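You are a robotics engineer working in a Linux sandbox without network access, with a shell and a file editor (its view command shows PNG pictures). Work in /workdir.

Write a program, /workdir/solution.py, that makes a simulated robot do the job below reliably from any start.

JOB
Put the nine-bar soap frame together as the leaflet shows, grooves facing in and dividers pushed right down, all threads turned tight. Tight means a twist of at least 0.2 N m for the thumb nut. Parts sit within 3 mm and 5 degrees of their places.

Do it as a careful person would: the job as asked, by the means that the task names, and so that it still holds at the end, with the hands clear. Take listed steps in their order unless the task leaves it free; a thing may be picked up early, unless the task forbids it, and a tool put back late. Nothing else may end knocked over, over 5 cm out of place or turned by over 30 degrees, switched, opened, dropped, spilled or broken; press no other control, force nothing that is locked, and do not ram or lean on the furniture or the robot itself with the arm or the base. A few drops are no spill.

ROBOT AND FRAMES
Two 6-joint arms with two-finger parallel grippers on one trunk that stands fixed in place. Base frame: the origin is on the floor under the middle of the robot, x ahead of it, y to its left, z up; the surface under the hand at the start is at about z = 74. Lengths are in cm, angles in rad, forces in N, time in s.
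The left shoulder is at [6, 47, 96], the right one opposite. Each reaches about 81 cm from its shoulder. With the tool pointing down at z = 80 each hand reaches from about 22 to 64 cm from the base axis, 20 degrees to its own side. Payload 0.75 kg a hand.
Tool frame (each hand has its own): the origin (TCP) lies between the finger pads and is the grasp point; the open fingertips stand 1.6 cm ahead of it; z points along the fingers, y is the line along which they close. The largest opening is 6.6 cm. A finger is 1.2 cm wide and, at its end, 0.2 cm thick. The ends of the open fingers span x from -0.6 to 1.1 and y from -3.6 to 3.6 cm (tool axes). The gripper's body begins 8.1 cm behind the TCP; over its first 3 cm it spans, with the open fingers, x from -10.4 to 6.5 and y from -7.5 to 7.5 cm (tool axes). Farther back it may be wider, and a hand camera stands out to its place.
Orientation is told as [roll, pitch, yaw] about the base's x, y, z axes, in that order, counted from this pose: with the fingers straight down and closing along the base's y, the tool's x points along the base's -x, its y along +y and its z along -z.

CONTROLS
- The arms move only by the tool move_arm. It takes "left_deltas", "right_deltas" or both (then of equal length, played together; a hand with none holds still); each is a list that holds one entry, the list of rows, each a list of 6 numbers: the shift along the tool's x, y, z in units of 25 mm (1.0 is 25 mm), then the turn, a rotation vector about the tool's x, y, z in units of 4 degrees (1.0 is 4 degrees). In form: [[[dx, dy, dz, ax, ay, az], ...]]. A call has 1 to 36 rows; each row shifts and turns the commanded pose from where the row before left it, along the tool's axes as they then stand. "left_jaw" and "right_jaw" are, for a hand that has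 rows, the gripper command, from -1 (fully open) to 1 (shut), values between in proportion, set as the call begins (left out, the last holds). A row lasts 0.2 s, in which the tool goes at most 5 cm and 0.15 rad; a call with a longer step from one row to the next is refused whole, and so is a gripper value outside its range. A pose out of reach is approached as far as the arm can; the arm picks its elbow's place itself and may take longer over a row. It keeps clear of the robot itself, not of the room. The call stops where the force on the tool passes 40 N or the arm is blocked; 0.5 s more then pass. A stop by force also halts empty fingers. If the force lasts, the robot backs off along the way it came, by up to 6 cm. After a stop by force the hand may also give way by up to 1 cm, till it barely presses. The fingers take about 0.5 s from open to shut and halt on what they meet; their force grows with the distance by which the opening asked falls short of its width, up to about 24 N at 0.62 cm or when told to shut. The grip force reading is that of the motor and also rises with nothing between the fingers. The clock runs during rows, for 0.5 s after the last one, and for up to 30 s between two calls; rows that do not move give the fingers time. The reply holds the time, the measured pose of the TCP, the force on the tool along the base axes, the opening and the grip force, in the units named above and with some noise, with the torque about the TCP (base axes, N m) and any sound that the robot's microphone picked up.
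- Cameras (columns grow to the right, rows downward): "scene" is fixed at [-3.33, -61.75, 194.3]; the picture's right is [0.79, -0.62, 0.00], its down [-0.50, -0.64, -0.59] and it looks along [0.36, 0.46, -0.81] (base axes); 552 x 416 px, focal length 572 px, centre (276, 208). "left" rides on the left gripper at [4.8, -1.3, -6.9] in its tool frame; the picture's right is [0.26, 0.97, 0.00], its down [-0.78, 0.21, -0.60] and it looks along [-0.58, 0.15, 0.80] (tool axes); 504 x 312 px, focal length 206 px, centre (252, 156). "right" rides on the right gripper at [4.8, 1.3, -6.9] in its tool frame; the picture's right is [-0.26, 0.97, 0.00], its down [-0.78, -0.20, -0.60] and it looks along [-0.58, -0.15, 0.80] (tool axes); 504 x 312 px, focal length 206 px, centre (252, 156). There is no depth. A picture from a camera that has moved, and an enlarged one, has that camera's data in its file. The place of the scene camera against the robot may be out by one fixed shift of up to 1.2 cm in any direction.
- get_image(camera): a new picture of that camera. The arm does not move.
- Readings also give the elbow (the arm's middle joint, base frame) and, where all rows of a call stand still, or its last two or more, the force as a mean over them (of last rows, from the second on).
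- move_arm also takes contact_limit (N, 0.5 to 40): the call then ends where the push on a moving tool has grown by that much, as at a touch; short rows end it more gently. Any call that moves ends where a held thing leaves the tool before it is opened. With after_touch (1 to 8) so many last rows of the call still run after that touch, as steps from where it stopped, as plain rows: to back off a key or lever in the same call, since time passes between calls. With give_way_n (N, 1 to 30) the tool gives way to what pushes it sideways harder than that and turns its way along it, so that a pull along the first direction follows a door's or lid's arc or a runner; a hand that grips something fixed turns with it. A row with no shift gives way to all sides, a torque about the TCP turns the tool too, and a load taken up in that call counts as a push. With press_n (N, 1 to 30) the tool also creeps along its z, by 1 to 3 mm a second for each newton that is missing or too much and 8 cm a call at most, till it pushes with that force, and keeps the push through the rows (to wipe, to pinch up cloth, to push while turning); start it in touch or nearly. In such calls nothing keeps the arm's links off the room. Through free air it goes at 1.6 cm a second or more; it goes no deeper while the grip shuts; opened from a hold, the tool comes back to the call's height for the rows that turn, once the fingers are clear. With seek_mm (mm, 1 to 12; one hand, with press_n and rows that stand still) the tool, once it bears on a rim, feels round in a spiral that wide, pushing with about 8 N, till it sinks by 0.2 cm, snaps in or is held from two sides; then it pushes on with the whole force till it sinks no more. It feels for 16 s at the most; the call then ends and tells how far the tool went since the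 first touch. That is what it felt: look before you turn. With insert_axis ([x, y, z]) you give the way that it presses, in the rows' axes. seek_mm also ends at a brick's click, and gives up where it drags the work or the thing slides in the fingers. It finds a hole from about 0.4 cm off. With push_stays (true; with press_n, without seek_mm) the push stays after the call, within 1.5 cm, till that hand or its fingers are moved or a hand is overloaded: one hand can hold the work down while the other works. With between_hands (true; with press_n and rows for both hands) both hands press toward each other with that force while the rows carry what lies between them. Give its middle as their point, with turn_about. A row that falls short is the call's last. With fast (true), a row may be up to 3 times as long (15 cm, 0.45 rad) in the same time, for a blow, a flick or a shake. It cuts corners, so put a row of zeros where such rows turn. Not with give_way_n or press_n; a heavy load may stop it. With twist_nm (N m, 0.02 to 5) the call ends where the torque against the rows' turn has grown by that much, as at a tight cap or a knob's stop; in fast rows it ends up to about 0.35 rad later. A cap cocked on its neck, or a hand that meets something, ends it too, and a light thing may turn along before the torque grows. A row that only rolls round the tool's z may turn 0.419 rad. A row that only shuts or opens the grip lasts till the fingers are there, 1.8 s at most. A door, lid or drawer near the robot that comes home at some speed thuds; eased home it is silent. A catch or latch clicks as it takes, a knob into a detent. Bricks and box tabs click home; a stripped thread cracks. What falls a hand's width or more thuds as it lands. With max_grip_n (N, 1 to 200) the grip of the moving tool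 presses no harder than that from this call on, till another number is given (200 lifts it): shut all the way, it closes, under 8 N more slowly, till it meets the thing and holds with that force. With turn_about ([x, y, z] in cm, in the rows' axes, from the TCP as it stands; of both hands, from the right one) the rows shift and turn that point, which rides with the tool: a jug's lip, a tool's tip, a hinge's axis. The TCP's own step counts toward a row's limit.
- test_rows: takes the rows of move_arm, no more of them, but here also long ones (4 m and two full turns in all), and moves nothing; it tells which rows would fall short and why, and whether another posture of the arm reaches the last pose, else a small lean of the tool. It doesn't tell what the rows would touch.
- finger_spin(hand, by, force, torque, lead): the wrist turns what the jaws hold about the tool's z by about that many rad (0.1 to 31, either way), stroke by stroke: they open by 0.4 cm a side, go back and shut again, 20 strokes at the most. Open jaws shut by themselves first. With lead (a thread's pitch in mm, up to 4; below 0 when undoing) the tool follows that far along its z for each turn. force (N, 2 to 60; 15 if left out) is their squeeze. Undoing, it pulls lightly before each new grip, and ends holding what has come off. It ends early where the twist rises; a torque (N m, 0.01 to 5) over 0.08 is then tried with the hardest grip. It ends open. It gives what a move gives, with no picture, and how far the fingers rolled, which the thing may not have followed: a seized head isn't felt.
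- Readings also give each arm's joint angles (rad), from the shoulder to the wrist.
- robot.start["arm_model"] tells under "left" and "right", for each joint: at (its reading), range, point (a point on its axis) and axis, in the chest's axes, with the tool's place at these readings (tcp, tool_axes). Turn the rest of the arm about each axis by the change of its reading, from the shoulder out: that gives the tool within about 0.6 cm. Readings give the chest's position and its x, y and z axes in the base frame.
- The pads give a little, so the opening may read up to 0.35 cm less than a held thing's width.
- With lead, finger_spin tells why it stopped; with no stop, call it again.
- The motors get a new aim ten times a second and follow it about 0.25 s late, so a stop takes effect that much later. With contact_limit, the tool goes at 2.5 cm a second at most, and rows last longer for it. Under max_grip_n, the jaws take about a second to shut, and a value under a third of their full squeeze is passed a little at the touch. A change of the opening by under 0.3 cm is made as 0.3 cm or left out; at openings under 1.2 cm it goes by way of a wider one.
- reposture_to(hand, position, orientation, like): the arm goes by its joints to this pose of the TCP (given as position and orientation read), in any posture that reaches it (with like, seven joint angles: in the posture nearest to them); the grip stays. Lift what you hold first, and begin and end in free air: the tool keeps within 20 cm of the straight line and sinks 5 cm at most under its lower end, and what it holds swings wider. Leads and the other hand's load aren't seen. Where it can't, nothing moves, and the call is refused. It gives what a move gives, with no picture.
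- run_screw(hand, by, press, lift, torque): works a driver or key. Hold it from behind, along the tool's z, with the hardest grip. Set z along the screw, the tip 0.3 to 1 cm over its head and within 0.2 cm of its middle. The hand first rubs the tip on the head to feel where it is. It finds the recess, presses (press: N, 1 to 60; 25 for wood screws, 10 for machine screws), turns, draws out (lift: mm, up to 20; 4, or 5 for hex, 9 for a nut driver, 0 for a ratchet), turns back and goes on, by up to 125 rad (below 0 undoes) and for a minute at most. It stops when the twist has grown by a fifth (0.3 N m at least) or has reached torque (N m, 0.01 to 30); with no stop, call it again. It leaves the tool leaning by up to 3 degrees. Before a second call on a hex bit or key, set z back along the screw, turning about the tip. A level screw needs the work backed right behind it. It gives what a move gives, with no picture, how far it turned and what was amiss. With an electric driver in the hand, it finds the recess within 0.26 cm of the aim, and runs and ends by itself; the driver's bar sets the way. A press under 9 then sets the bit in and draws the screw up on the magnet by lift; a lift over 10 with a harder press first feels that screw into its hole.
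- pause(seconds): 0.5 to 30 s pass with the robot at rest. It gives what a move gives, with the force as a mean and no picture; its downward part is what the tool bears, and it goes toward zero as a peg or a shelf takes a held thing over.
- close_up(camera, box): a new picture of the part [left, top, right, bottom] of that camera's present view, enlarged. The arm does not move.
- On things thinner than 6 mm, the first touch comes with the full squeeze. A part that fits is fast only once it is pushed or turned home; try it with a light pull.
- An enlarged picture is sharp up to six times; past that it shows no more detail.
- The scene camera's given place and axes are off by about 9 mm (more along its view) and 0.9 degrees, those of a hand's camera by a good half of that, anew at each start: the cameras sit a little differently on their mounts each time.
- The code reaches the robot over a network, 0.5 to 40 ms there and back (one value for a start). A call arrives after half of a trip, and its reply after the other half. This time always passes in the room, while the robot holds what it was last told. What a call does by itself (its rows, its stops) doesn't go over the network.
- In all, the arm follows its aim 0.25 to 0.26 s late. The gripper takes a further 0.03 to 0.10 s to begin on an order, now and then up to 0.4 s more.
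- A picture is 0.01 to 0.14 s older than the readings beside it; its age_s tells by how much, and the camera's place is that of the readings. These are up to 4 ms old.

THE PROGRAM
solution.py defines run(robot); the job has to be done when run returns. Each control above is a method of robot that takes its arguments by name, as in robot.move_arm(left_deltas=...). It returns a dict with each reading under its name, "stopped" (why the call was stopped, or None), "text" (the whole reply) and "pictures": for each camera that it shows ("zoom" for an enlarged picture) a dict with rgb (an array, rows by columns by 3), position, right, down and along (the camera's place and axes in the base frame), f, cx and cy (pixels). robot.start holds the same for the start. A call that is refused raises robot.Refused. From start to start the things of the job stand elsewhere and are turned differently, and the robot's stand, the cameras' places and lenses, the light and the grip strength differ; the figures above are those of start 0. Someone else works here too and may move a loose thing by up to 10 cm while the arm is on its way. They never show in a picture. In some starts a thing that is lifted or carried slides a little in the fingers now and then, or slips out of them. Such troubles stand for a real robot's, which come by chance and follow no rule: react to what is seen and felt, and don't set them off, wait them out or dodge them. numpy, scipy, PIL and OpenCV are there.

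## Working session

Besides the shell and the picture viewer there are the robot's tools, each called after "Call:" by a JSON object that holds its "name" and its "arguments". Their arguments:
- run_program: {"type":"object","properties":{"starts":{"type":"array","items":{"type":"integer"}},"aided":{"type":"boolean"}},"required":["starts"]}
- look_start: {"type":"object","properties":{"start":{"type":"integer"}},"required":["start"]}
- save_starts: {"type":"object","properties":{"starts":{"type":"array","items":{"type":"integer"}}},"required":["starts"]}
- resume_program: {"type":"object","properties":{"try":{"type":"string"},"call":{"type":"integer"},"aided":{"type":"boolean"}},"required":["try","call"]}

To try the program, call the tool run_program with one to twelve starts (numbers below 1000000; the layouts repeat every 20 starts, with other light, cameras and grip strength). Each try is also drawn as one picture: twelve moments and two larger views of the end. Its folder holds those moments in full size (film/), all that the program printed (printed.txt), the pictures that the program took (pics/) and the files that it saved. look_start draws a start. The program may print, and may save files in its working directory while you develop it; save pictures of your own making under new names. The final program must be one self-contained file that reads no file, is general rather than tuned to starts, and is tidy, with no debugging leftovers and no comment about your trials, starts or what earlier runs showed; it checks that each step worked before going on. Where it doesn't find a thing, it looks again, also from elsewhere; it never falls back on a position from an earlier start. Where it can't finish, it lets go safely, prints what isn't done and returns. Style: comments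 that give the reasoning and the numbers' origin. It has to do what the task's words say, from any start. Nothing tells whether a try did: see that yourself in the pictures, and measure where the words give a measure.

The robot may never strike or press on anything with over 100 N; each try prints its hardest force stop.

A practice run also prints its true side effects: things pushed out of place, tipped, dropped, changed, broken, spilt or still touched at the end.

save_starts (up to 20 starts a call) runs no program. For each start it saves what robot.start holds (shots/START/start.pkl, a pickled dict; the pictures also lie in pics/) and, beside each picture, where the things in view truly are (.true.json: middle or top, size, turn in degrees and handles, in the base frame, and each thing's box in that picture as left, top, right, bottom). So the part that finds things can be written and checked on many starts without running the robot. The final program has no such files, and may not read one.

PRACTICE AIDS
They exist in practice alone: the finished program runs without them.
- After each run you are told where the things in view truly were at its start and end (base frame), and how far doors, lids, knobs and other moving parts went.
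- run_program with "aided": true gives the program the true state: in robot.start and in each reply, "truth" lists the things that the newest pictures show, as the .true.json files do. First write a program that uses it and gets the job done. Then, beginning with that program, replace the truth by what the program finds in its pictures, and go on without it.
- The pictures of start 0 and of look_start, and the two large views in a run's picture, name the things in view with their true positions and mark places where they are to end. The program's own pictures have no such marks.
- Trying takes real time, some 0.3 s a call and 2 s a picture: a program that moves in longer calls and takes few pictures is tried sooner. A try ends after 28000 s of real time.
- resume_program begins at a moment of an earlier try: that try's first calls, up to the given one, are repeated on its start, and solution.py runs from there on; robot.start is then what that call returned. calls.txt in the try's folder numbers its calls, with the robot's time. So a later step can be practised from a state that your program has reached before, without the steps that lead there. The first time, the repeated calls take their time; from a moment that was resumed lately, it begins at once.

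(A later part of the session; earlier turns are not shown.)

```bash
cd /workdir && cat src/c_vision.py src/d_arm.py
```

```text
# ---------------------------------------------------------------------------------------------
# Seeing: the models' edges are drawn into each picture and pulled onto the picture's edges
# ---------------------------------------------------------------------------------------------

# Look of each material on a level face: log brightness, log red/green, log blue/green.
LOOKS = np.array([
    (5.20, 0.08, -0.18),    # table
    (5.45, 0.00, 0.00),     # white
    (4.65, 0.27, -0.28),    # brown
    (5.00, 0.15, -0.47),    # yellow
    (4.90, 0.16, -0.29),    # rack
    (5.00, -0.27, 0.19),    # blue
    (5.05, 0.55, 0.14),     # pink
    (4.30, 0.19, -0.55),    # groove
    (4.30, -0.02, 0.03),    # black
    (4.90, 0.00, 0.00),     # steel
    (3.40, 0.20, -0.20),    # hole
    (3.70, 0.02, -0.02),    # finger
    (3.70, 0.00, 0.00)])    # hidden
UPRIGHT_SHADE = np.array([-0.55, 0.06, -0.12])      # an upright face is darker, and tinged by the table
LOOK_SPREAD = np.array([0.35, 0.06, 0.08])
GAMMA = 2.0


def look_of(rgb):
    """Brightness and hue as logarithms, so that exposure and cast drop out of any difference."""
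    logs = np.log(rgb + 8.0)
    return np.stack([np.log(rgb.mean(-1) + 8.0), logs[..., 0] - logs[..., 1], logs[..., 2] - logs[..., 1]], -1)


def sample(image, points):
    points = points.astype(np.float32)
    return cv2.remap(image, points[..., 0], points[..., 1], cv2.INTER_LINEAR, borderMode=cv2.BORDER_REPLICATE)


class View:
    """One picture, plain or enlarged, and the camera (x right, y down, z along) that took it."""

    def __init__(self, picture, camera):
        self.camera = camera
        self.rgb = np.asarray(picture['rgb'], np.float32)
        self.f = picture['f']
        self.centre = np.array([picture['cx'], picture['cy']]) - 0.5
        self.size = np.array(self.rgb.shape[1::-1])
        self.blurred = {}

    def looks(self, blur):
        sigma = round(1.2 * blur) / 2
        if sigma not in self.blurred:
            self.blurred[sigma] = look_of(cv2.GaussianBlur(self.rgb, (0, 0), sigma))
        return self.blurred[sigma]

    def halved(self):
        half = copy.copy(self)
        half.size, half.f, half.centre = self.size // 2, self.f / 2, (self.centre - 0.5) / 2
        even = self.rgb[:2 * half.size[1], :2 * half.size[0]]
        half.rgb = cv2.resize(even, tuple(half.size), interpolation=cv2.INTER_AREA)
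        return half

    def pixels(self, in_camera):
        return self.f * in_camera[..., :2] / np.maximum(in_camera[..., 2:], 1e-3) + self.centre

    def project(self, points):
        return self.pixels(apply(inverse(self.camera.T), points))

    def rays(self, pixels):
        flat_part = (np.asarray(pixels, float) - self.centre) / self.f
        return np.concatenate([flat_part, np.ones_like(flat_part[..., :1])], -1)

    def on_level(self, pixels, z):
        T = self.camera.T
        rays = self.rays(pixels) @ T[:3, :3].T
        return T[:3, 3] + rays * ((z - T[2, 3]) / np.minimum(rays[..., 2:], -1e-3))

    def inside(self, pixels, margin=0):
        return np.all((pixels >= margin) & (pixels <= self.size - 1 - margin), axis=-1)

    def cast(self, pixels, bodies):
        """Depth, material and face normal (camera axes) of what the models show at these pixels."""
        to_camera = inverse(self.camera.T)
        rays = self.rays(pixels)
        up = to_camera[:3, 2]
        depth = (TABLE_Z - self.camera.at[2]) / np.minimum(rays @ up, -1e-3)
        tint, normal = np.full(len(rays), TABLE), np.tile(up, (len(rays), 1))
        low, high = pixels.min(0), pixels.max(0)
        for body in bodies:
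            T = to_camera @ body.T
            for solid in body.shape.solids:
                corners = apply(T, solid.corners)
                if corners[:, 2].max() < 0.5:
                    continue
                near = np.arange(len(rays))
                if corners[:, 2].min() > 0.5:
                    drawn = self.pixels(corners)
                    a, b = drawn.min(0), drawn.max(0)
                    if (a > high).any() or (b < low).any():
                        continue
                    near = np.flatnonzero((pixels[:, 0] >= a[0]) & (pixels[:, 0] <= b[0])
                                          & (pixels[:, 1] >= a[1]) & (pixels[:, 1] <= b[1]))
                normals = solid.normals @ T[:3, :3].T
                slope = rays[near] @ normals.T
                t = (solid.offsets + normals @ T[:3, 3]) / np.where(np.abs(slope) < 1e-9, 1e-9, slope)
                entries = np.where(slope < 0, t, -1e9)
                entry, leave = entries.max(1, initial=-1e9), np.where(slope >= 0, t, 1e9).min(1, initial=1e9)
                hit = (entry < leave) & (entry > 0.5) & (entry < depth[near])
                if hit.any():
                    depth[near[hit]], tint[near[hit]] = entry[hit], solid.tint
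                    normal[near[hit]] = normals[entries[hit].argmax(1)]
        return depth, tint, normal


class Marks:
    """Points on the visible edges of some bodies in one view, with the contrast expected there."""

    def __init__(self, view, bodies, scene, spacing=6.0):
        self.view, self.bodies = view, list(bodies)
        to_camera = inverse(view.camera.T)
        found = [self.spread(k, to_camera @ body.T, spacing) for k, body in enumerate(self.bodies)]
        self.owner, self.local, self.points, along, self.edge = (np.concatenate(column) for column in zip(*found))
        self.count = len(self.owner)
        if not self.count:
            return
        pixels = view.pixels(self.points)
        tangent = view.pixels(self.points + 0.01 * along) - pixels
        tangent /= norm(tangent, axis=1, keepdims=True) + 1e-12
        self.normal = tangent[:, ::-1] * (1, -1)
        # Rays just beside a point tell whether it is seen; rays farther out, what lies either side.
        beside = pixels + np.array([-0.05, 0.05, -1.8, 1.8])[:, None, None] * self.normal
        depth, tint, face = (a.reshape(4, self.count, *a.shape[1:]) for a in view.cast(beside.reshape(-1, 2), scene))
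        gap = depth[:2] - self.points[:, 2]
        seen = (gap.min(0) > -0.08) & (np.abs(gap).min(0) < 0.08)
        bent = np.sum(face[0] * face[1], axis=1) < 0.8
        real = (tint[0] != tint[1]) | bent | (np.abs(gap).max(0) > 0.25)
        clean = (tint[0] == tint[2]) & (tint[1] == tint[3]) & (tint != HIDDEN).all(0)
        clean &= (np.sum(face[:2] * face[2:], axis=2) > 0.8).all(0) | (tint[0] != tint[1])
        looks = LOOKS[tint[2:]]
        looks += UPRIGHT_SHADE * ((1 - np.clip(face[2:] @ to_camera[:3, 2], 0, 1)) * (tint[2:] < STEEL))[..., None]
        self.contrast = looks[1] - looks[0]
        self.tints = tint[2:].T
        # The hue of something nearly black tells little.
        dark = np.clip(np.exp(4.9 - looks[..., :1].min(0)), 1.0, 3.5)
        self.spreads = LOOK_SPREAD * dark ** (0.2, 1.0, 1.0)
        keep = seen & real & clean & (norm(self.contrast / self.spreads, axis=1) > 0.9)
        for name in ('owner', 'local', 'points', 'normal', 'contrast', 'spreads', 'tints', 'edge'):
            setattr(self, name, getattr(self, name)[keep])
        self.count = int(keep.sum())

    def spread(self, index, T, spacing):
        view, solids = self.view, self.bodies[index].shape.solids
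        ends = np.concatenate([solid.corners[solid.edges] for solid in solids])
        in_camera = apply(T, ends)
        depth = np.maximum(in_camera[..., 2].mean(1), 3.0)
        length = norm(ends[:, 1] - ends[:, 0], axis=1) * view.f / depth
        counts = np.where(length > 1.0, np.clip(np.round(length / spacing), 1, 300), 0).astype(int)
        edge = np.repeat(np.arange(len(ends)), counts)
        part = ((np.arange(len(edge)) - np.repeat(np.cumsum(counts) - counts, counts) + 0.5) / counts[edge])[:, None]
        local = ends[edge, 0] * (1 - part) + ends[edge, 1] * part
        points = apply(T, local)
        ok = (points[:, 2] > 1.5) & view.inside(view.pixels(points), 4)
        along = (in_camera[:, 1] - in_camera[:, 0])[edge[ok]]
        return np.full(ok.sum(), index), local[ok], points[ok], along, edge[ok] + 1000 * index

    def world(self):
        points = np.empty_like(self.local)
        for k, body in enumerate(self.bodies):
            points[self.owner == k] = apply(body.T, self.local[self.owner == k])
        return points

    def likeness(self, contrast):
        """0 to 1: how well a measured contrast agrees with the expected one, in kind and in size."""
        expected, measured = (self.contrast / self.spreads)[:, None], contrast / self.spreads[:, None]
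        share = np.sum(measured * expected, -1) / np.sum(expected ** 2, -1)
        # Shade may deepen a step in brightness, and blur may wash out half of a step in hue.
        light = np.maximum(np.abs(measured[..., 0] - 1.3 * expected[..., 0]) - 0.6 * np.abs(expected[..., 0]), 0)
        hue, own = measured[..., 1:], expected[..., 1:]
        depth = np.clip(np.sum(hue * own, -1) / (np.sum(own ** 2, -1) + 1e-6), 0.5, 1.4)
        miss = light ** 2 + np.sum((hue - depth[..., None] * own) ** 2, -1) / (1 + 0.03 * np.sum(own ** 2, -1))
        return np.clip(share / 0.4, 0, 1) / (1 + (miss / 3.0) ** 2)

    def search(self, reach):
        """Look across each mark, reach pixels either way, for the few edges that could be its own."""
        self.origin = self.view.project(self.world())
        limit = np.broadcast_to(reach, self.count)[:, None] + 0.5
        steps = np.arange(-int(limit.max()) - 3, int(limit.max()) + 4)
        line = self.origin[:, None] + steps[None, :, None] * self.normal[:, None]
        tangent = (self.normal[:, ::-1] * (-1, 1))[:, None]
        colours = sum(sample(self.view.rgb, line + k * tangent) for k in (-1.3, 0, 1.3)) / 3
        # The lens blurs the light itself, so an edge lies midway only with the gamma taken out.
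        light = 255 * (colours / 255) ** GAMMA
        slope = norm(light[:, 2:] - light[:, :-2], axis=2)
        before, here, after = slope[:, :-2], slope[:, 1:-1], slope[:, 2:]
        looks = look_of(colours)
        merit = self.likeness(looks[:, 4:] - looks[:, :-4])
        merit *= (here >= before) & (here > after) & self.view.inside(line[:, 2:-2], 2) & (np.abs(steps[2:-2]) <= limit)
        # A shadow's border is soft: it spreads its change over more pixels than a real edge.
        sharp = here / (norm(light[:, 4:] - light[:, :-4], axis=2) + 2.0)
        merit *= np.clip((sharp - 0.3) / 0.3, 0, 1)
        place = steps[2:-2] + 0.5 * (before - after) / np.minimum(before - 2 * here + after, -1e-6)
        best = np.argsort(-merit, axis=1)[:, :4]
        self.places, self.merits = np.take_along_axis(place, best, 1), np.take_along_axis(merit, best, 1)

    def misses(self, width):
        """Distance from each mark to its most likely edge, and the trust in that pairing."""
        now = np.sum((self.view.project(self.world()) - self.origin) * self.normal, axis=1)
        miss = self.places - now[:, None]
        trust = self.merits / (1 + (miss / np.reshape(width, (-1, 1))) ** 2) ** 2
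        best = trust.argmax(1)[:, None]
        miss, top = np.take_along_axis(miss, best, 1)[:, 0], np.take_along_axis(trust, best, 1)[:, 0]
        return miss, top * top / (trust.sum(1) + 1e-9)

    def errors(self):
        """Error in pixels shared by the marks of one edge: 0.4 in the picture, 0.2 mm in the model."""
        return np.hypot(0.4, 0.02 * self.view.f / self.points[:, 2])

    def hits(self):
        miss, trust = self.misses(3 * self.errors())
        return (np.abs(miss) < 2.5 * self.errors()) & (trust > 0.12)

    def slopes(self, free):
        """How far each mark moves across its edge for each of the numbers that place the free bodies."""
        C, points = self.view.camera.T, self.world()
        p = apply(inverse(C), points)
        across = np.c_[self.normal, -np.sum(self.normal * p[:, :2], axis=1) / p[:, 2]] * self.view.f / p[:, 2:]
        across = across @ C[:3, :3].T
        chains, camera_chain = [body.chain() for body in self.bodies], self.view.camera.chain()
        J = np.zeros((self.count, 6 * len(free)))
        for k, body in enumerate(free):
            sign = np.array([body in chain for chain in chains], float)[self.owner] - (body in camera_chain)
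            if sign.any():
                T = body.T
                moment = np.cross(points - T[:3, 3], across)
                J[:, 6 * k:6 * k + 6] = sign[:, None] * np.c_[across @ T[:3, :3], moment @ T[:3, :3]] @ body.twists()
        return J


def pair_up(marks, A, beam=80, most=110):
    """Decides which edge belongs to which mark, by a beam search; A holds the marks' moves per sigma.

    Each guess takes the marks in turn, pairs them with an edge or with none, and narrows its estimate.
    """
    chosen = np.flatnonzero(marks.merits[:, 0] > 0.1)
    if len(chosen) < 4:
        return np.zeros(A.shape[1])
    shuffle = np.random.default_rng(0)
    crowd = np.bincount(marks.owner)[marks.owner[chosen]] * np.bincount(marks.edge)[marks.edge[chosen]]
    chosen = chosen[np.argsort(shuffle.exponential(size=len(chosen)) * np.sqrt(crowd))[:most]]
    _, sizes, axes = np.linalg.svd(A[chosen], full_matrices=False)
    n = int(np.clip(np.sum(sizes > 1.0), 1, 18))
    means, spreads, scores = np.zeros((1, n)), np.eye(n)[None], np.zeros(1)
    key = shuffle.integers(1, 10 ** 9, n)
    errors = marks.errors()
    for i, a in zip(chosen, A[chosen] @ axes[:n].T):
        gain = spreads @ a
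        variance = gain @ a + (1.5 * errors[i]) ** 2 + 0.02 ** 2 * (a @ a)
        miss = marks.places[i] - (means @ a)[:, None]
        # Odds against a chance edge (one in 30 pixels); one mark in three may show no edge at all.
        odds = 8.0 * marks.merits[i] * np.exp(-0.5 * miss ** 2 / variance[:, None]) / np.sqrt(variance)[:, None]
        options = (scores[:, None] + np.log(np.c_[odds + 1e-9, np.full(len(means), 0.33)])).ravel()
        order = np.argsort(-options)[:3 * beam]
        parent, pick = np.divmod(order[options[order] > options.max() - 14], odds.shape[1] + 1)
        paired = (pick < odds.shape[1]) / variance[parent]
        moved = means[parent] + gain[parent] * (paired * miss[parent, np.minimum(pick, odds.shape[1] - 1)])[:, None]
        cells = np.round(moved * sizes[:n] / np.sqrt(len(chosen)) / 1.5).astype(np.int64) @ key
        keep = np.sort(np.unique(cells, return_index=True)[1])[:beam]
        parent, g = parent[keep], gain[parent[keep]]
        spreads = spreads[parent] - g[:, :, None] * g[:, None] * paired[keep, None, None]
        means, scores = moved[keep], options[order[keep]]
    return means[0] @ axes[:n]


def doubt(shift, angle):
    """Standard deviations of a pose along and about its own axes, from cm and degrees."""
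    return np.maximum(np.r_[np.broadcast_to(shift, 3), np.broadcast_to(angle, 3) * DEG], 1e-4)


class Belief:
    """A Kalman filter over the poses of all things, arms and cameras; each picture is one update."""

    def __init__(self):
        self.bodies, self.P = [], np.zeros((0, 0))
< truncated lines 283-286 >
...)

    def doubt(self, body):
        return np.sqrt(np.diag(self.P)[self.part(body)])

    def loosen(self, body, doubts, kept=1.0, frame=None):
        """Adds doubt, told in the body's axes or in another frame's; of the old doubt the share kept stays."""
        if body not in self.bodies:
            self.bodies.append(body)
            self.P = np.pad(self.P, (0, 6))
        root = np.diag(doubts)
        if frame is not None:
            T = inverse(body.T) @ frame
            R = T[:3, :3]
            root = np.block([[R, np.cross(T[:3, 3], R.T).T], [0 * R, R]]) @ root
        part = self.part(body)
        self.P[part] *= kept
        self.P[:, part] *= kept
        self.P[part, part] += root @ root.T

    def reset(self, body, doubts, frame=None):
        self.loosen(body, doubts, 0.0, frame)

    def forget(self, body):
        part = self.part(body)
        self.P = np.delete(np.delete(self.P, part, 0), part, 1)
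        self.bodies.remove(body)

    def saved(self):
        return [body.state() for body in self.bodies], self.P.copy()

    def restore(self, saved):
        self.step_from(saved[0], np.zeros(len(self.P)))
        self.P = saved[1].copy()

    def step_from(self, states, step):
        for body, state, own in zip(self.bodies, states, step.reshape(-1, 6)):
            body.restate(state, own)

    def update(self, view, bodies, scene):
        """Fits the bodies to one picture. Gives, for each, the share of its marks that fit and their number."""
        states, P = self.saved()
        root = np.linalg.cholesky(P + 1e-12 * np.eye(len(P)))
        step = np.zeros(len(P))
        marks = Marks(view, bodies, scene)
        if marks.count < 6:
            return {}
        reach = 3 * norm(marks.slopes(self.bodies) @ root, axis=1)
        coarse, scale = view, 1
        while np.percentile(reach, 80) > 36 * scale and scale < 4:
            coarse, scale = coarse.halved(), 2 * scale
        if reach.max() > 3:
            marks = Marks(coarse, bodies, scene, 4.0) if scale > 1 else marks
            if marks.count:
                A = marks.slopes(self.bodies) @ root
                marks.search(np.clip(3.3 * norm(A, axis=1) + 2, 3, 45))
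                step = root @ pair_up(marks, A)
                self.step_from(states, step)
        for widths in ((2.0 * scale + 2, 1.5 * scale + 1), (2.5, 2.0, 2.0))[0 if reach.max() > 3 else 1:]:
            marks = Marks(view, bodies, scene)
            if marks.count < 6:
                self.restore((states, P))
                return {}
            errors = marks.errors()
            marks.search(np.maximum(1.5 * widths[0], 3 * errors))
            for width in widths:
                miss, trust = marks.misses(np.maximum(width * errors, 0.5 * width))
                A = marks.slopes(self.bodies) @ root
                # An edge tells two things, where its two ends are, however many marks it bears.
                weight = trust / (0.5 ** 2 + errors ** 2 * np.maximum(np.bincount(marks.edge, trust)[marks.edge] / 2, 1))
                H = np.eye(len(P)) + A.T @ (A * weight[:, None])
                step = root @ np.linalg.solve(H, A.T @ (weight * (miss + A @ np.linalg.solve(root, step))))
                self.step_from(states, step)
        self.P = root @ np.linalg.solve(H, root.T)
        hits = marks.hits()
        return {body: (hits[marks.owner == k].mean(), np.sum(marks.owner == k))
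                for k, body in enumerate(marks.bodies) if np.any(marks.owner == k)}


def step_merits(view, bodies, scene, mover, steps, blur):
    """Tries many steps of a mover that carries the bodies. Gives each step's summed merit, and the number of marks."""
    marks = Marks(view, bodies, scene, spacing=max(5.0, 2.0 * blur))
    if not marks.count:
        return np.zeros(len(steps)), 0
    looks = view.looks(blur)
    local, to_camera = apply(inverse(mover.T), marks.world()), inverse(view.camera.T) @ mover.T
    rotations = Rotation.from_rotvec(steps[:, 3:]).as_matrix()
    across, merits = 1.3 * blur * marks.normal[:, None], []
    for k in range(0, len(steps), 1000):
        moved = local @ rotations[k:k + 1000].transpose(0, 2, 1) + steps[k:k + 1000, None, :3]
        pixels = view.pixels(apply(to_camera, moved)).transpose(1, 0, 2)
        merit = marks.likeness(sample(looks, pixels + across) - sample(looks, pixels - across))
        merits.append(np.sum(np.where(view.inside(pixels), merit, 0.4), axis=0))
    return np.concatenate(merits), marks.count


def grid(*ranges):
    """All steps of a six-axis grid; each range is (limit, pitch), or 0 for an axis that is held."""
    axes = [np.arange(-round(r[0] / r[1]), round(r[0] / r[1]) + 1) * r[1] if r else [0.0] for r in ranges]
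    return np.stack(np.meshgrid(*axes, indexing='ij'), -1).reshape(-1, 6)


# ---------------------------------------------------------------------------------------------
# The arms: where a hand truly is, and how to bring it to a pose against the joints' friction
# ---------------------------------------------------------------------------------------------

JOINTS = [0, 1, 3, 4, 5, 6]                 # the third reading is a dummy
JOINT_AXES = np.array([Z, Y, Y, Z, Y, Z])   # with the arm stretched straight up
WIDEST = 6.6
DOWN = np.diag([-1.0, 1.0, -1.0])           # the tool's axes where the orientation reads zero
# How far each joint trails its aim while it moves, as read against commanded poses.
SLACK = np.array([2.5, 19.0, 6.0, 2.5, 3.5, 3.5]) * 1e-3
STILL = 0.25 * SLACK      # a joint that is to move less than this gets only a part of its lead
# With the elbow straighter than this, the friction holds the hand a centimetre off in height.
LEAST_ELBOW = 0.62
# The readings are off by degrees, mostly in the wrist; beyond fixed offsets little is left.
JOINT_DOUBT = np.array([1.2, 1.2, 1.5, 2.5, 2.5, 2.5]) * DEG
HAND_DOUBT = doubt(0.05, 0.15)


def camera_pose(picture):
    axes = np.array([picture['right'], picture['down'], picture['along']]).T
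    return pose(picture['position'], Rotation.from_matrix(axes).as_matrix())


class Linkage(Body):
    """The six joints from shoulder to TCP. What is unknown about them is an offset of each reading."""

    def __init__(self, model, parent):
        super().__init__('linkage', parent=parent)
        shoulder, elbow, wrist = (np.array(model['point'][k]) for k in (1, 3, 5))
        self.upper, self.fore, self.tip = norm(elbow - shoulder), norm(wrist - elbow), norm(model['tcp'] - wrist)
        self.bend = model['at'][3] - np.arccos((elbow - shoulder) @ (wrist - elbow) / self.upper / self.fore)
        elbow = self.upper * np.array([np.sin(self.bend), 0, np.cos(self.bend)])
        self.links = np.array([0 * Z, 0 * Z, elbow, self.fore * Z, 0 * Z, 0 * Z])
        # One arm is the other's mirror image: its rolling joints count the other way.
        self.signs = np.where(JOINT_AXES[:, 2] > 0, np.sign(model['axis'][0][2]), 1.0)
        self.limits = np.sort(np.array(model['range'])[JOINTS] * self.signs[:, None], axis=1)
        self.read, self.offsets = np.zeros(6), np.zeros(6)

    def frames(self, q):
        frames = [np.eye(4)]
        for link, axis, angle in zip(self.links, JOINT_AXES, q):
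            frames.append(frames[-1] @ pose(link, turn(axis * angle)))
        return frames[1:] + [frames[-1] @ pose(self.tip * Z)]

    def forward(self, q):
        return self.frames(q)[-1]

    def backward(self, T):
        """Joint angles for a pose, elbow up and wrist bent down; beyond reach, the elbow comes out straight."""
        wrist = T[:3, 3] - self.tip * T[:3, 2]
        elbow = np.arccos(np.clip((wrist @ wrist - self.upper ** 2 - self.fore ** 2) / (2 * self.upper * self.fore), -1, 1))
        swing = np.arctan2(wrist[1], wrist[0])
        lean = (np.arctan2(norm(wrist[:2]), wrist[2])
                - np.arctan2(self.fore * np.sin(elbow), self.upper + self.fore * np.cos(elbow)))
        R = turn(-Y * (lean + elbow)) @ turn(-Z * swing) @ T[:3, :3]
        return np.array([swing, lean - self.bend, elbow + self.bend, np.arctan2(R[1, 2], R[0, 2]),
                         np.arccos(np.clip(R[2, 2], -1, 1)), np.arctan2(R[2, 1], -R[2, 0])])

    def state(self):
        return self.offsets

    def restate(self, state, step):
        self.offsets = state + step
        self.local = self.forward(self.read + self.offsets)

    def twists(self):
        *frames, T = self.frames(self.read + self.offsets)
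        axes = np.array([F[:3, :3] @ axis for F, axis in zip(frames, JOINT_AXES)])
        shifts = np.cross(axes, T[:3, 3] - np.array([F[:3, 3] for F in frames]))
        return np.c_[shifts @ T[:3, :3], axes @ T[:3, :3]].T


class Arm:
    def __init__(self, name, start, belief):
        self.name, self.belief = name, belief
        model = start['arm_model'][name]
        chest = pose(start['chest position'], np.array(start['chest axes']).T)
        self.shoulder = chest @ pose(model['point'][1])
        self.mount = Body('mount', self.shoulder)
        self.side = np.sign(self.mount.at[1])
        self.linkage = Linkage(model, self.mount)
        self.tool = Body('tool', parent=self.linkage)
        self.hand = Body('hand', parent=self.tool)
        self.fingers = [Body(kind, parent=self.hand) for kind in ('finger+', 'finger-')]
        self.links = [Body('link', parent=self.mount) for _ in range(2)]
        self.bodies = [self.hand] + self.fingers + self.links
        for body, doubts in ((self.mount, doubt(0.2, 0.2)), (self.linkage, JOINT_DOUBT),
                             (self.tool, doubt(0.15, 0.6)), (self.hand, HAND_DOUBT)):
            belief.reset(body, doubts)
        self.take(start)
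        self.aim = self.q
        self.camera_as_read = inverse(self.hand.T) @ camera_pose(start['pictures'][name])
        self.camera = Body('camera', self.camera_as_read, self.hand)
        belief.reset(self.camera, doubt(0.35, 0.5))
        self.held, self.hold = None, 0.0

    @property
    def q(self):
        return self.linkage.read

    def read_pose(self, reply):
        """The TCP as read, from the shoulder. Orientation and joint angles are each noisy, so both are used."""
        axes = Rotation.from_euler('xyz', reply[self.name + '_orientation']).as_matrix() @ DOWN
        T = inverse(self.shoulder) @ pose(reply[self.name + '_position'], axes)
        by_joints = self.linkage.forward(np.array(reply[self.name + '_joint angles'])[JOINTS] * self.linkage.signs)
        return T @ pose(rotation=turn(0.4 * step_between(T, by_joints)[3:]))

    def take(self, reply):
        self.width = reply[self.name + '_grip_width']
        self.move_to(self.read_pose(reply))

    def take_picture(self, picture):
        """A picture's camera pose is free of noise, which makes it the better reading."""
        self.move_to(inverse(self.shoulder) @ camera_pose(picture) @ inverse(self.camera_as_read))

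    def move_to(self, T):
        """The part of the hand's error that no offset explains fades as the arm travels."""
        q = self.linkage.backward(T)
        kept = np.exp(-norm(q - self.q) / 0.8)
        self.belief.loosen(self.hand, HAND_DOUBT * np.sqrt(1 - kept ** 2), kept)
        self.hand.local = step_pose(kept * step_between(np.eye(4), self.hand.local))
        self.stand(q, self.width)

    def stand(self, q, width):
        """Sets the models of hand, links and fingers to these readings."""
        self.linkage.read, self.width = q, width
        self.linkage.restate(self.linkage.offsets, 0.0)
        frames = self.linkage.frames(q + self.linkage.offsets)
        self.links[0].local, self.links[1].local = frames[1] @ pose(rotation=turn(Y * self.linkage.bend)), frames[2]
        for finger, side in zip(self.fingers, (1, -1)):
            finger.local = pose(side * width / 2 * Y)

    def pose_at(self, q):
        return self.mount.T @ self.linkage.forward(q + self.linkage.offsets) @ self.tool.local @ self.hand.local

    def joints_for(self, T):
        """The readings at which the hand truly has this pose."""
        flange = inverse(self.mount.T) @ T @ inverse(self.tool.local @ self.hand.local)
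        return self.linkage.backward(flange) - self.linkage.offsets

    def margin(self, q):
        """How far (rad) the nearest limit is; the wrist has to stay bent so that it doesn't flip."""
        low, high = self.linkage.limits.T
        return min(np.min(q - low) - 0.05, np.min(high - q) - 0.05, q[2] - LEAST_ELBOW, q[4] - 0.2, 2.0 - abs(q[3]))

    def within_reach(self, T):
        """The pose, drawn level toward the shoulder if the arm would be too straight there."""
        links = self.linkage
        longest = abs(links.upper + links.fore * np.exp(1j * (LEAST_ELBOW + 0.03 + links.offsets[2] - links.bend)))
        wrist = T[:3, 3] - links.tip * T[:3, 2] - self.mount.at
        beyond = norm(wrist[:2]) - np.sqrt(max(longest ** 2 - wrist[2] ** 2, 1.0))
        return shifted(T, -max(beyond, 0) * unit(wrist * (1, 1, 0)))

    def gap_at(self, q, obstacles, width=None, table=True, loaded=True):
        """The least distance from the arm, and from what it holds, to obstacles if it stood at q."""
        here = self.q, self.width
        self.stand(q, self.width if width is None else width)
        movers = self.bodies + ([self.held] if self.held and loaded else [])
        least = gap(movers, [body for body in obstacles if body not in movers], table)
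        self.stand(*here)
        return least

    def path_to(self, T, pace):
        start = self.hand.T
        shift, turning = T[:3, 3] - start[:3, 3], step_between(start, T)[3:]
        count = int(max(norm(shift) / pace, norm(turning) / 0.07)) + 1
        return [self.joints_for(pose(start[:3, 3] + share * shift, start[:3, :3] @ turn(share * turning)))
                for share in eased(count)]

    def aims_along(self, path):
        """Aims that lead each moving joint by its slack.

        The first only takes the slack up. The last gives it back, as a joint left under tension creeps on.
        """
        aims, at = [], self.q
        lead = np.zeros(6)
        for q in path:
            way = np.clip((q - at) / STILL, -1, 1)
            lead = lead + way * SLACK - np.abs(way) * lead
            aims += [q + lead] if aims else [at + lead, q + lead]
            at = q
        return aims + [aims[-1], at]

    def rows_to(self, aims):
        """The rows of move_arm, each with the aim that it ends at; steps over a row's limits are split."""
        rows, last = [], self.aim
        for aim in aims:
            step = step_between(self.linkage.forward(last), self.linkage.forward(aim))
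            n = int(max(norm(step[:3]) / 4.5, norm(step[3:]) / 0.135)) + 1
            between = np.linspace(last, aim, n + 1)
            for a, b in zip(between, between[1:]):
                step = step_between(self.linkage.forward(a), self.linkage.forward(b))
                rows.append(((step / np.repeat((2.5, 4 * DEG), 3)).tolist(), b))
            last = aim
        return rows
```

```bash
cd /workdir && sed -n 278,292p src/c_vision.py; cat src/e_cell.py
```

```text
class Belief:
    """A Kalman filter over the poses of all things, arms and cameras; each picture is one update."""

    def __init__(self):
        self.bodies, self.P = [], np.zeros((0, 0))

    def part(self, body):
        k = 6 * self.bodies.index(body)
        return slice(k, k + 6)

    def doubt(self, body):
        return np.sqrt(np.diag(self.P)[self.part(body)])

    def loosen(self, body, doubts, kept=1.0, frame=None):
        """Adds doubt, told in the body's axes or in another frame's; of the old doubt the share kept stays."""


# ---------------------------------------------------------------------------------------------
# The robot at its table: moving and looking
# ---------------------------------------------------------------------------------------------

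PARKED = np.array([-0.25, -0.25, 1.85, 0.0, 1.54, 0.0])    # hand down, 30 cm out and 25 cm over the table
FITTING = 0.55      # of the marks of a thing that is there, 0.75 to 0.95 lie on an edge; by chance, under 0.4


class Trouble(Exception):
    """A step didn't work out; the text says what was seen or felt."""


class Lost(Trouble):
    def __init__(self, part):
        super().__init__(f'a {part.kind} is not where it was')
        self.part = part


def sight(azimuth, dip):
    return np.array([np.cos(azimuth) * np.cos(dip), np.sin(azimuth) * np.cos(dip), -np.sin(dip)])


def eased(count):
    """Shares of a way that start and end slowly, so that nothing swings."""
    return (1 - np.cos(np.linspace(0, np.pi, count + 1)[1:])) / 2


class Cell:
    def __init__(self, robot):
        self.robot, self.belief = robot, Belief()
        self.arms = [Arm(name, robot.start, self.belief) for name in ('left', 'right')]
        self.scene_camera = Body('camera', camera_pose(robot.start['pictures']['scene']))
        self.belief.reset(self.scene_camera, doubt((0.8, 0.8, 1.2), 0.8))
        self.cameras = {arm.camera: arm.name for arm in self.arms} | {self.scene_camera: 'scene'}
        self.lenses = {camera: View(robot.start['pictures'][name], camera) for camera, name in self.cameras.items()}
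        self.things, self.keep_off = [], []

    def other(self, arm):
        return self.arms[arm is self.arms[0]]

    @property
    def scene(self):
        return self.things + self.arms[0].bodies + self.arms[1].bodies

    @property
    def obstacles(self):
        return self.scene + self.keep_off

    def call(self, control, **arguments):
        reply = getattr(self.robot, control)(**arguments)
        if 'left_joint angles' in reply:
            for arm in self.arms:
                arm.take(reply)
        return reply

    def play(self, aims, widths=(), rest=1, **options):
        """Runs one or both arms through their aims. Gives the reason if the robot stopped on the way."""
        rows = {arm: arm.rows_to(own) for arm, own in aims.items()}
        count = max(map(len, rows.values())) + rest
        for arm, own in rows.items():
            own += [([0.0] * 6, own[-1][1] if own else arm.aim)] * (count - len(own))
        for first in range(0, count, 36):
            arguments = {arm.name + '_deltas': [[row for row, _ in own[first:first + 36]]] for arm, own in rows.items()}
            for arm, width in dict(widths).items():
                arguments[arm.name + '_jaw'] = float(np.clip(1 - 2 * width / WIDEST, -1, 1))
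            stopped = self.call('move_arm', **arguments, **options)['stopped']
            for arm, own in rows.items():
                arm.aim = arm.q if stopped else own[first:first + 36][-1][1]
            if stopped:
                return stopped
        return None

    def follow(self, paths, widths=(), **options):
        """Leads arms along paths of joint angles through free air."""
        stopped = self.play({arm: arm.aims_along(path) for arm, path in paths.items()}, widths, 0, **options)
        if stopped:
            raise Trouble(f'the arm was stopped: {stopped}')
        for arm in paths:
            # The robot's own aim can't be read. Where the arm comes to rest tells what it must be.
            arm.aim = arm.aim + 0.6 * (arm.q - arm.aim)

    def swing(self, goals, widths=()):
        """Moves by the joints, some 3 cm or 0.1 rad a row."""
        count = 1
        for arm, q in goals.items():
            step = step_between(arm.linkage.forward(arm.q), arm.linkage.forward(q))
            count = max(count, int(max(norm(step[:3]) / 2.7, np.abs(q - arm.q).max() / 0.085, norm(step[3:]) / 0.085)) + 1)
        self.follow({arm: arm.q + np.outer(eased(count), q - arm.q) for arm, q in goals.items()}, widths)

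    def line(self, arm, T, pace=1.5, widths=()):
        """Moves the hand straight to a pose, by pace cm a row."""
        self.follow({arm: arm.path_to(T, pace)}, widths)

    def settle(self, arm, T, within=0.04):
        """Corrects till the hand is at a pose, to so many cm sideways; height and turn matter less."""
        for _ in range(6):
            miss = step_between(shifted(np.eye(4), arm.hand.at), pose(T[:3, 3], T[:3, :3] @ arm.hand.T[:3, :3].T))
            if norm(miss[:2]) < within and abs(miss[2]) < 3 * within and norm(miss[3:]) < 0.1 * within:
                break
            self.follow({arm: [arm.joints_for(T)]})

    def grip(self, arm, width, **options):
        self.play({arm: []}, {arm: width}, rest=4, **options)

    def route(self, arm, T, height):
        """Joint angles along a way up to a height, across and down to a pose; None if the arm can't follow it.

        The hand turns about the vertical, so that a held thing stays level, the way round that its wrist allows.
        """
        start = arm.hand.T
        change = Rotation.from_matrix(T[:3, :3] @ start[:3, :3].T).as_quat()
        short = wrap(2 * np.arctan2(change[2], change[3]))
        tilt = turn_of(turn(-Z * short) @ T[:3, :3] @ start[:3, :3].T)
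        a, d = start[:3, 3], T[:3, 3]
        b, c = (np.r_[p[:2], max(p[2], height)] for p in (a, d))
        for yaw in (short, short - np.copysign(2 * np.pi, short)):
            legs = np.array([norm(b - a) / 2.0, max(norm(c - b) / 3.0, np.hypot(yaw, norm(tilt)) / 0.09), norm(d - c) / 2.0])
            knots = np.r_[0, np.cumsum(legs + 1e-6)]
            path = []
            for along in eased(int(knots[-1]) + 2) * knots[-1]:
                share = np.interp(along, knots, (0, 0, 1, 1))
                place = [np.interp(along, knots, column) for column in np.array([a, b, c, d]).T]
                axes = turn(Z * yaw * share) @ turn(tilt * share) @ start[:3, :3]
                path.append(arm.joints_for(arm.within_reach(pose(place, axes))))
            smooth = np.abs(np.diff([arm.q] + path, axis=0)).max() < 0.6
            if smooth and min(map(arm.margin, path)) > min(arm.margin(arm.q), 0) - 0.03:
                return path
        return None

    def clear_way(self, arm, T, obstacles):
        """The lowest way to a pose that keeps the arm and its load clear; None if there is none."""
        here, there = arm.gap_at(arm.q, obstacles), arm.gap_at(arm.joints_for(T), obstacles)
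        lowest = min(arm.hand.at[2], T[2, 3])
        for height in (lowest, *(h for h in TABLE_Z + np.array([12, 16, 20, 25, 31]) if h > lowest)):
            path = self.route(arm, T, height)
            if path and there > 0 and all(arm.gap_at(q, obstacles) > min(here, there, 1.5) - 0.1 for q in path[1:-1:2]):
                return path
        return None

    def travel(self, arm, T, widths=()):
        """Takes the hand to a pose. The other arm makes room if it has to."""
        other = self.other(arm)
        path = self.clear_way(arm, T, self.obstacles)
        if not other.held and (not path or min(arm.gap_at(q, other.bodies, table=False) for q in path[::-3]) < 3.0):
            self.park(other)
            path = self.clear_way(arm, T, self.obstacles)
        if not path:
            self.park(arm)
            path = self.clear_way(arm, T, self.obstacles)
        if not path:
            raise Trouble(f'the {arm.name} arm has no clear way to {np.round(T[:3, 3])}')
        self.follow({arm: path}, widths)

    def park(self, arm):
        """Draws an arm back and up on its own side, with the wrist in the middle of its range."""
        T = arm.pose_at(PARKED * (arm.side, 1, 1, 1, 1, 1))
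        if arm.held:
            T = shifted(arm.hand.T, T[:3, 3] - arm.hand.at)
        path = self.clear_way(arm, T, self.obstacles)
        if path:
            self.follow({arm: path})
        elif arm.hand.at[2] > TABLE_Z + 14 and not arm.held:
            self.swing({arm: arm.joints_for(T)})

    def picture(self, camera, points=None):
        """A picture, enlarged to the points if any are given; None where they are out of view."""
        name = self.cameras[camera]
        if points is None:
            picture = self.call('get_image', camera=name)['pictures'][name]
        else:
            lens = self.lenses[camera]
            in_camera = apply(inverse(camera.T), points)
            pixels = lens.pixels(in_camera[in_camera[:, 2] > 2.0])
            if not lens.inside(pixels).any():
                return None
            pixels = pixels[lens.inside(pixels, -20)]
            low, high = np.maximum(pixels.min(0) - 5, 0), np.minimum(pixels.max(0) + 5, lens.size)
            half = lens.size * np.clip(np.max((high - low) / lens.size), 1 / 6, 1) / 2
            middle = np.clip((low + high) / 2, half, lens.size - half)
            picture = self.call('close_up', camera=name, box=np.r_[middle - half, middle + half].tolist())['pictures']['zoom']
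        for arm in self.arms:
            if arm.camera is camera:
                arm.take_picture(picture)
        view = View(picture, camera)
        view.stance = self.stance()
        return view

    def stance(self):
        return [(arm, arm.q, arm.width) for arm in self.arms]

    @contextlib.contextmanager
    def posed(self, stance):
        """For a while, the arms' models stand as they did for an earlier picture, or as they are planned to."""
        now = self.stance()
        for arm, q, width in stance:
            arm.stand(q, width)
        try:
            yield
        finally:
            for arm, q, width in now:
                arm.stand(q, width)

    def fit(self, view, subjects=()):
        """Fits everything to a picture. Gives, for each subject in view, whether it is where it was expected.

        A body that doesn't fit is left out of the update, so that it can't drag the rest along.
        """
        bodies = self.things + [finger for arm in self.arms if arm.camera is view.camera and arm.width > 6.4
                                for finger in arm.fingers]
        before = self.belief.saved()
        support = self.belief.update(view, bodies, self.scene)
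        strays = [body for body, (share, count) in support.items() if share < FITTING]
        if any(body in subjects or support[body][1] > 30 for body in strays):
            self.belief.restore(before)
            self.belief.update(view, [body for body in bodies if body not in strays], self.scene)
        return {body: support[body][0] >= FITTING for body in subjects if support.get(body, (0, 0))[1] >= 12}

    def look(self, camera, subjects=(), points=None):
        view = self.picture(camera, points)
        return self.fit(view, subjects) if view else {}

    def vantage(self, arm, target, distance, sights, keep_off=()):
        """The handiest pose that has the target between the open fingertips, seen along one of the sights."""
        eye = arm.camera.local[:3, 3]
        line = unit(np.array([0.6, 0, 1.6]) - eye)
        poses = []
        for rank, sight in enumerate(sights):
            nearest = Rotation.align_vectors([sight], [line])[0].as_matrix()
            for roll in np.arange(0, 360, 20) * DEG:
                axes = turn(sight * roll) @ nearest
                T = pose(target - distance * sight - axes @ eye, axes)
                q = arm.joints_for(T)
                if arm.margin(q) > 0.05:
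                    poses.append((0.15 * rank + 2 * (1 + axes[2, 2]) + 0.1 * np.abs(q - arm.q).max(), q, T))
        for _, q, T in sorted(poses, key=lambda entry: entry[0])[:40]:
            if arm.gap_at(q, self.obstacles + list(keep_off), WIDEST) > 2.5:
                return T
        return None
```

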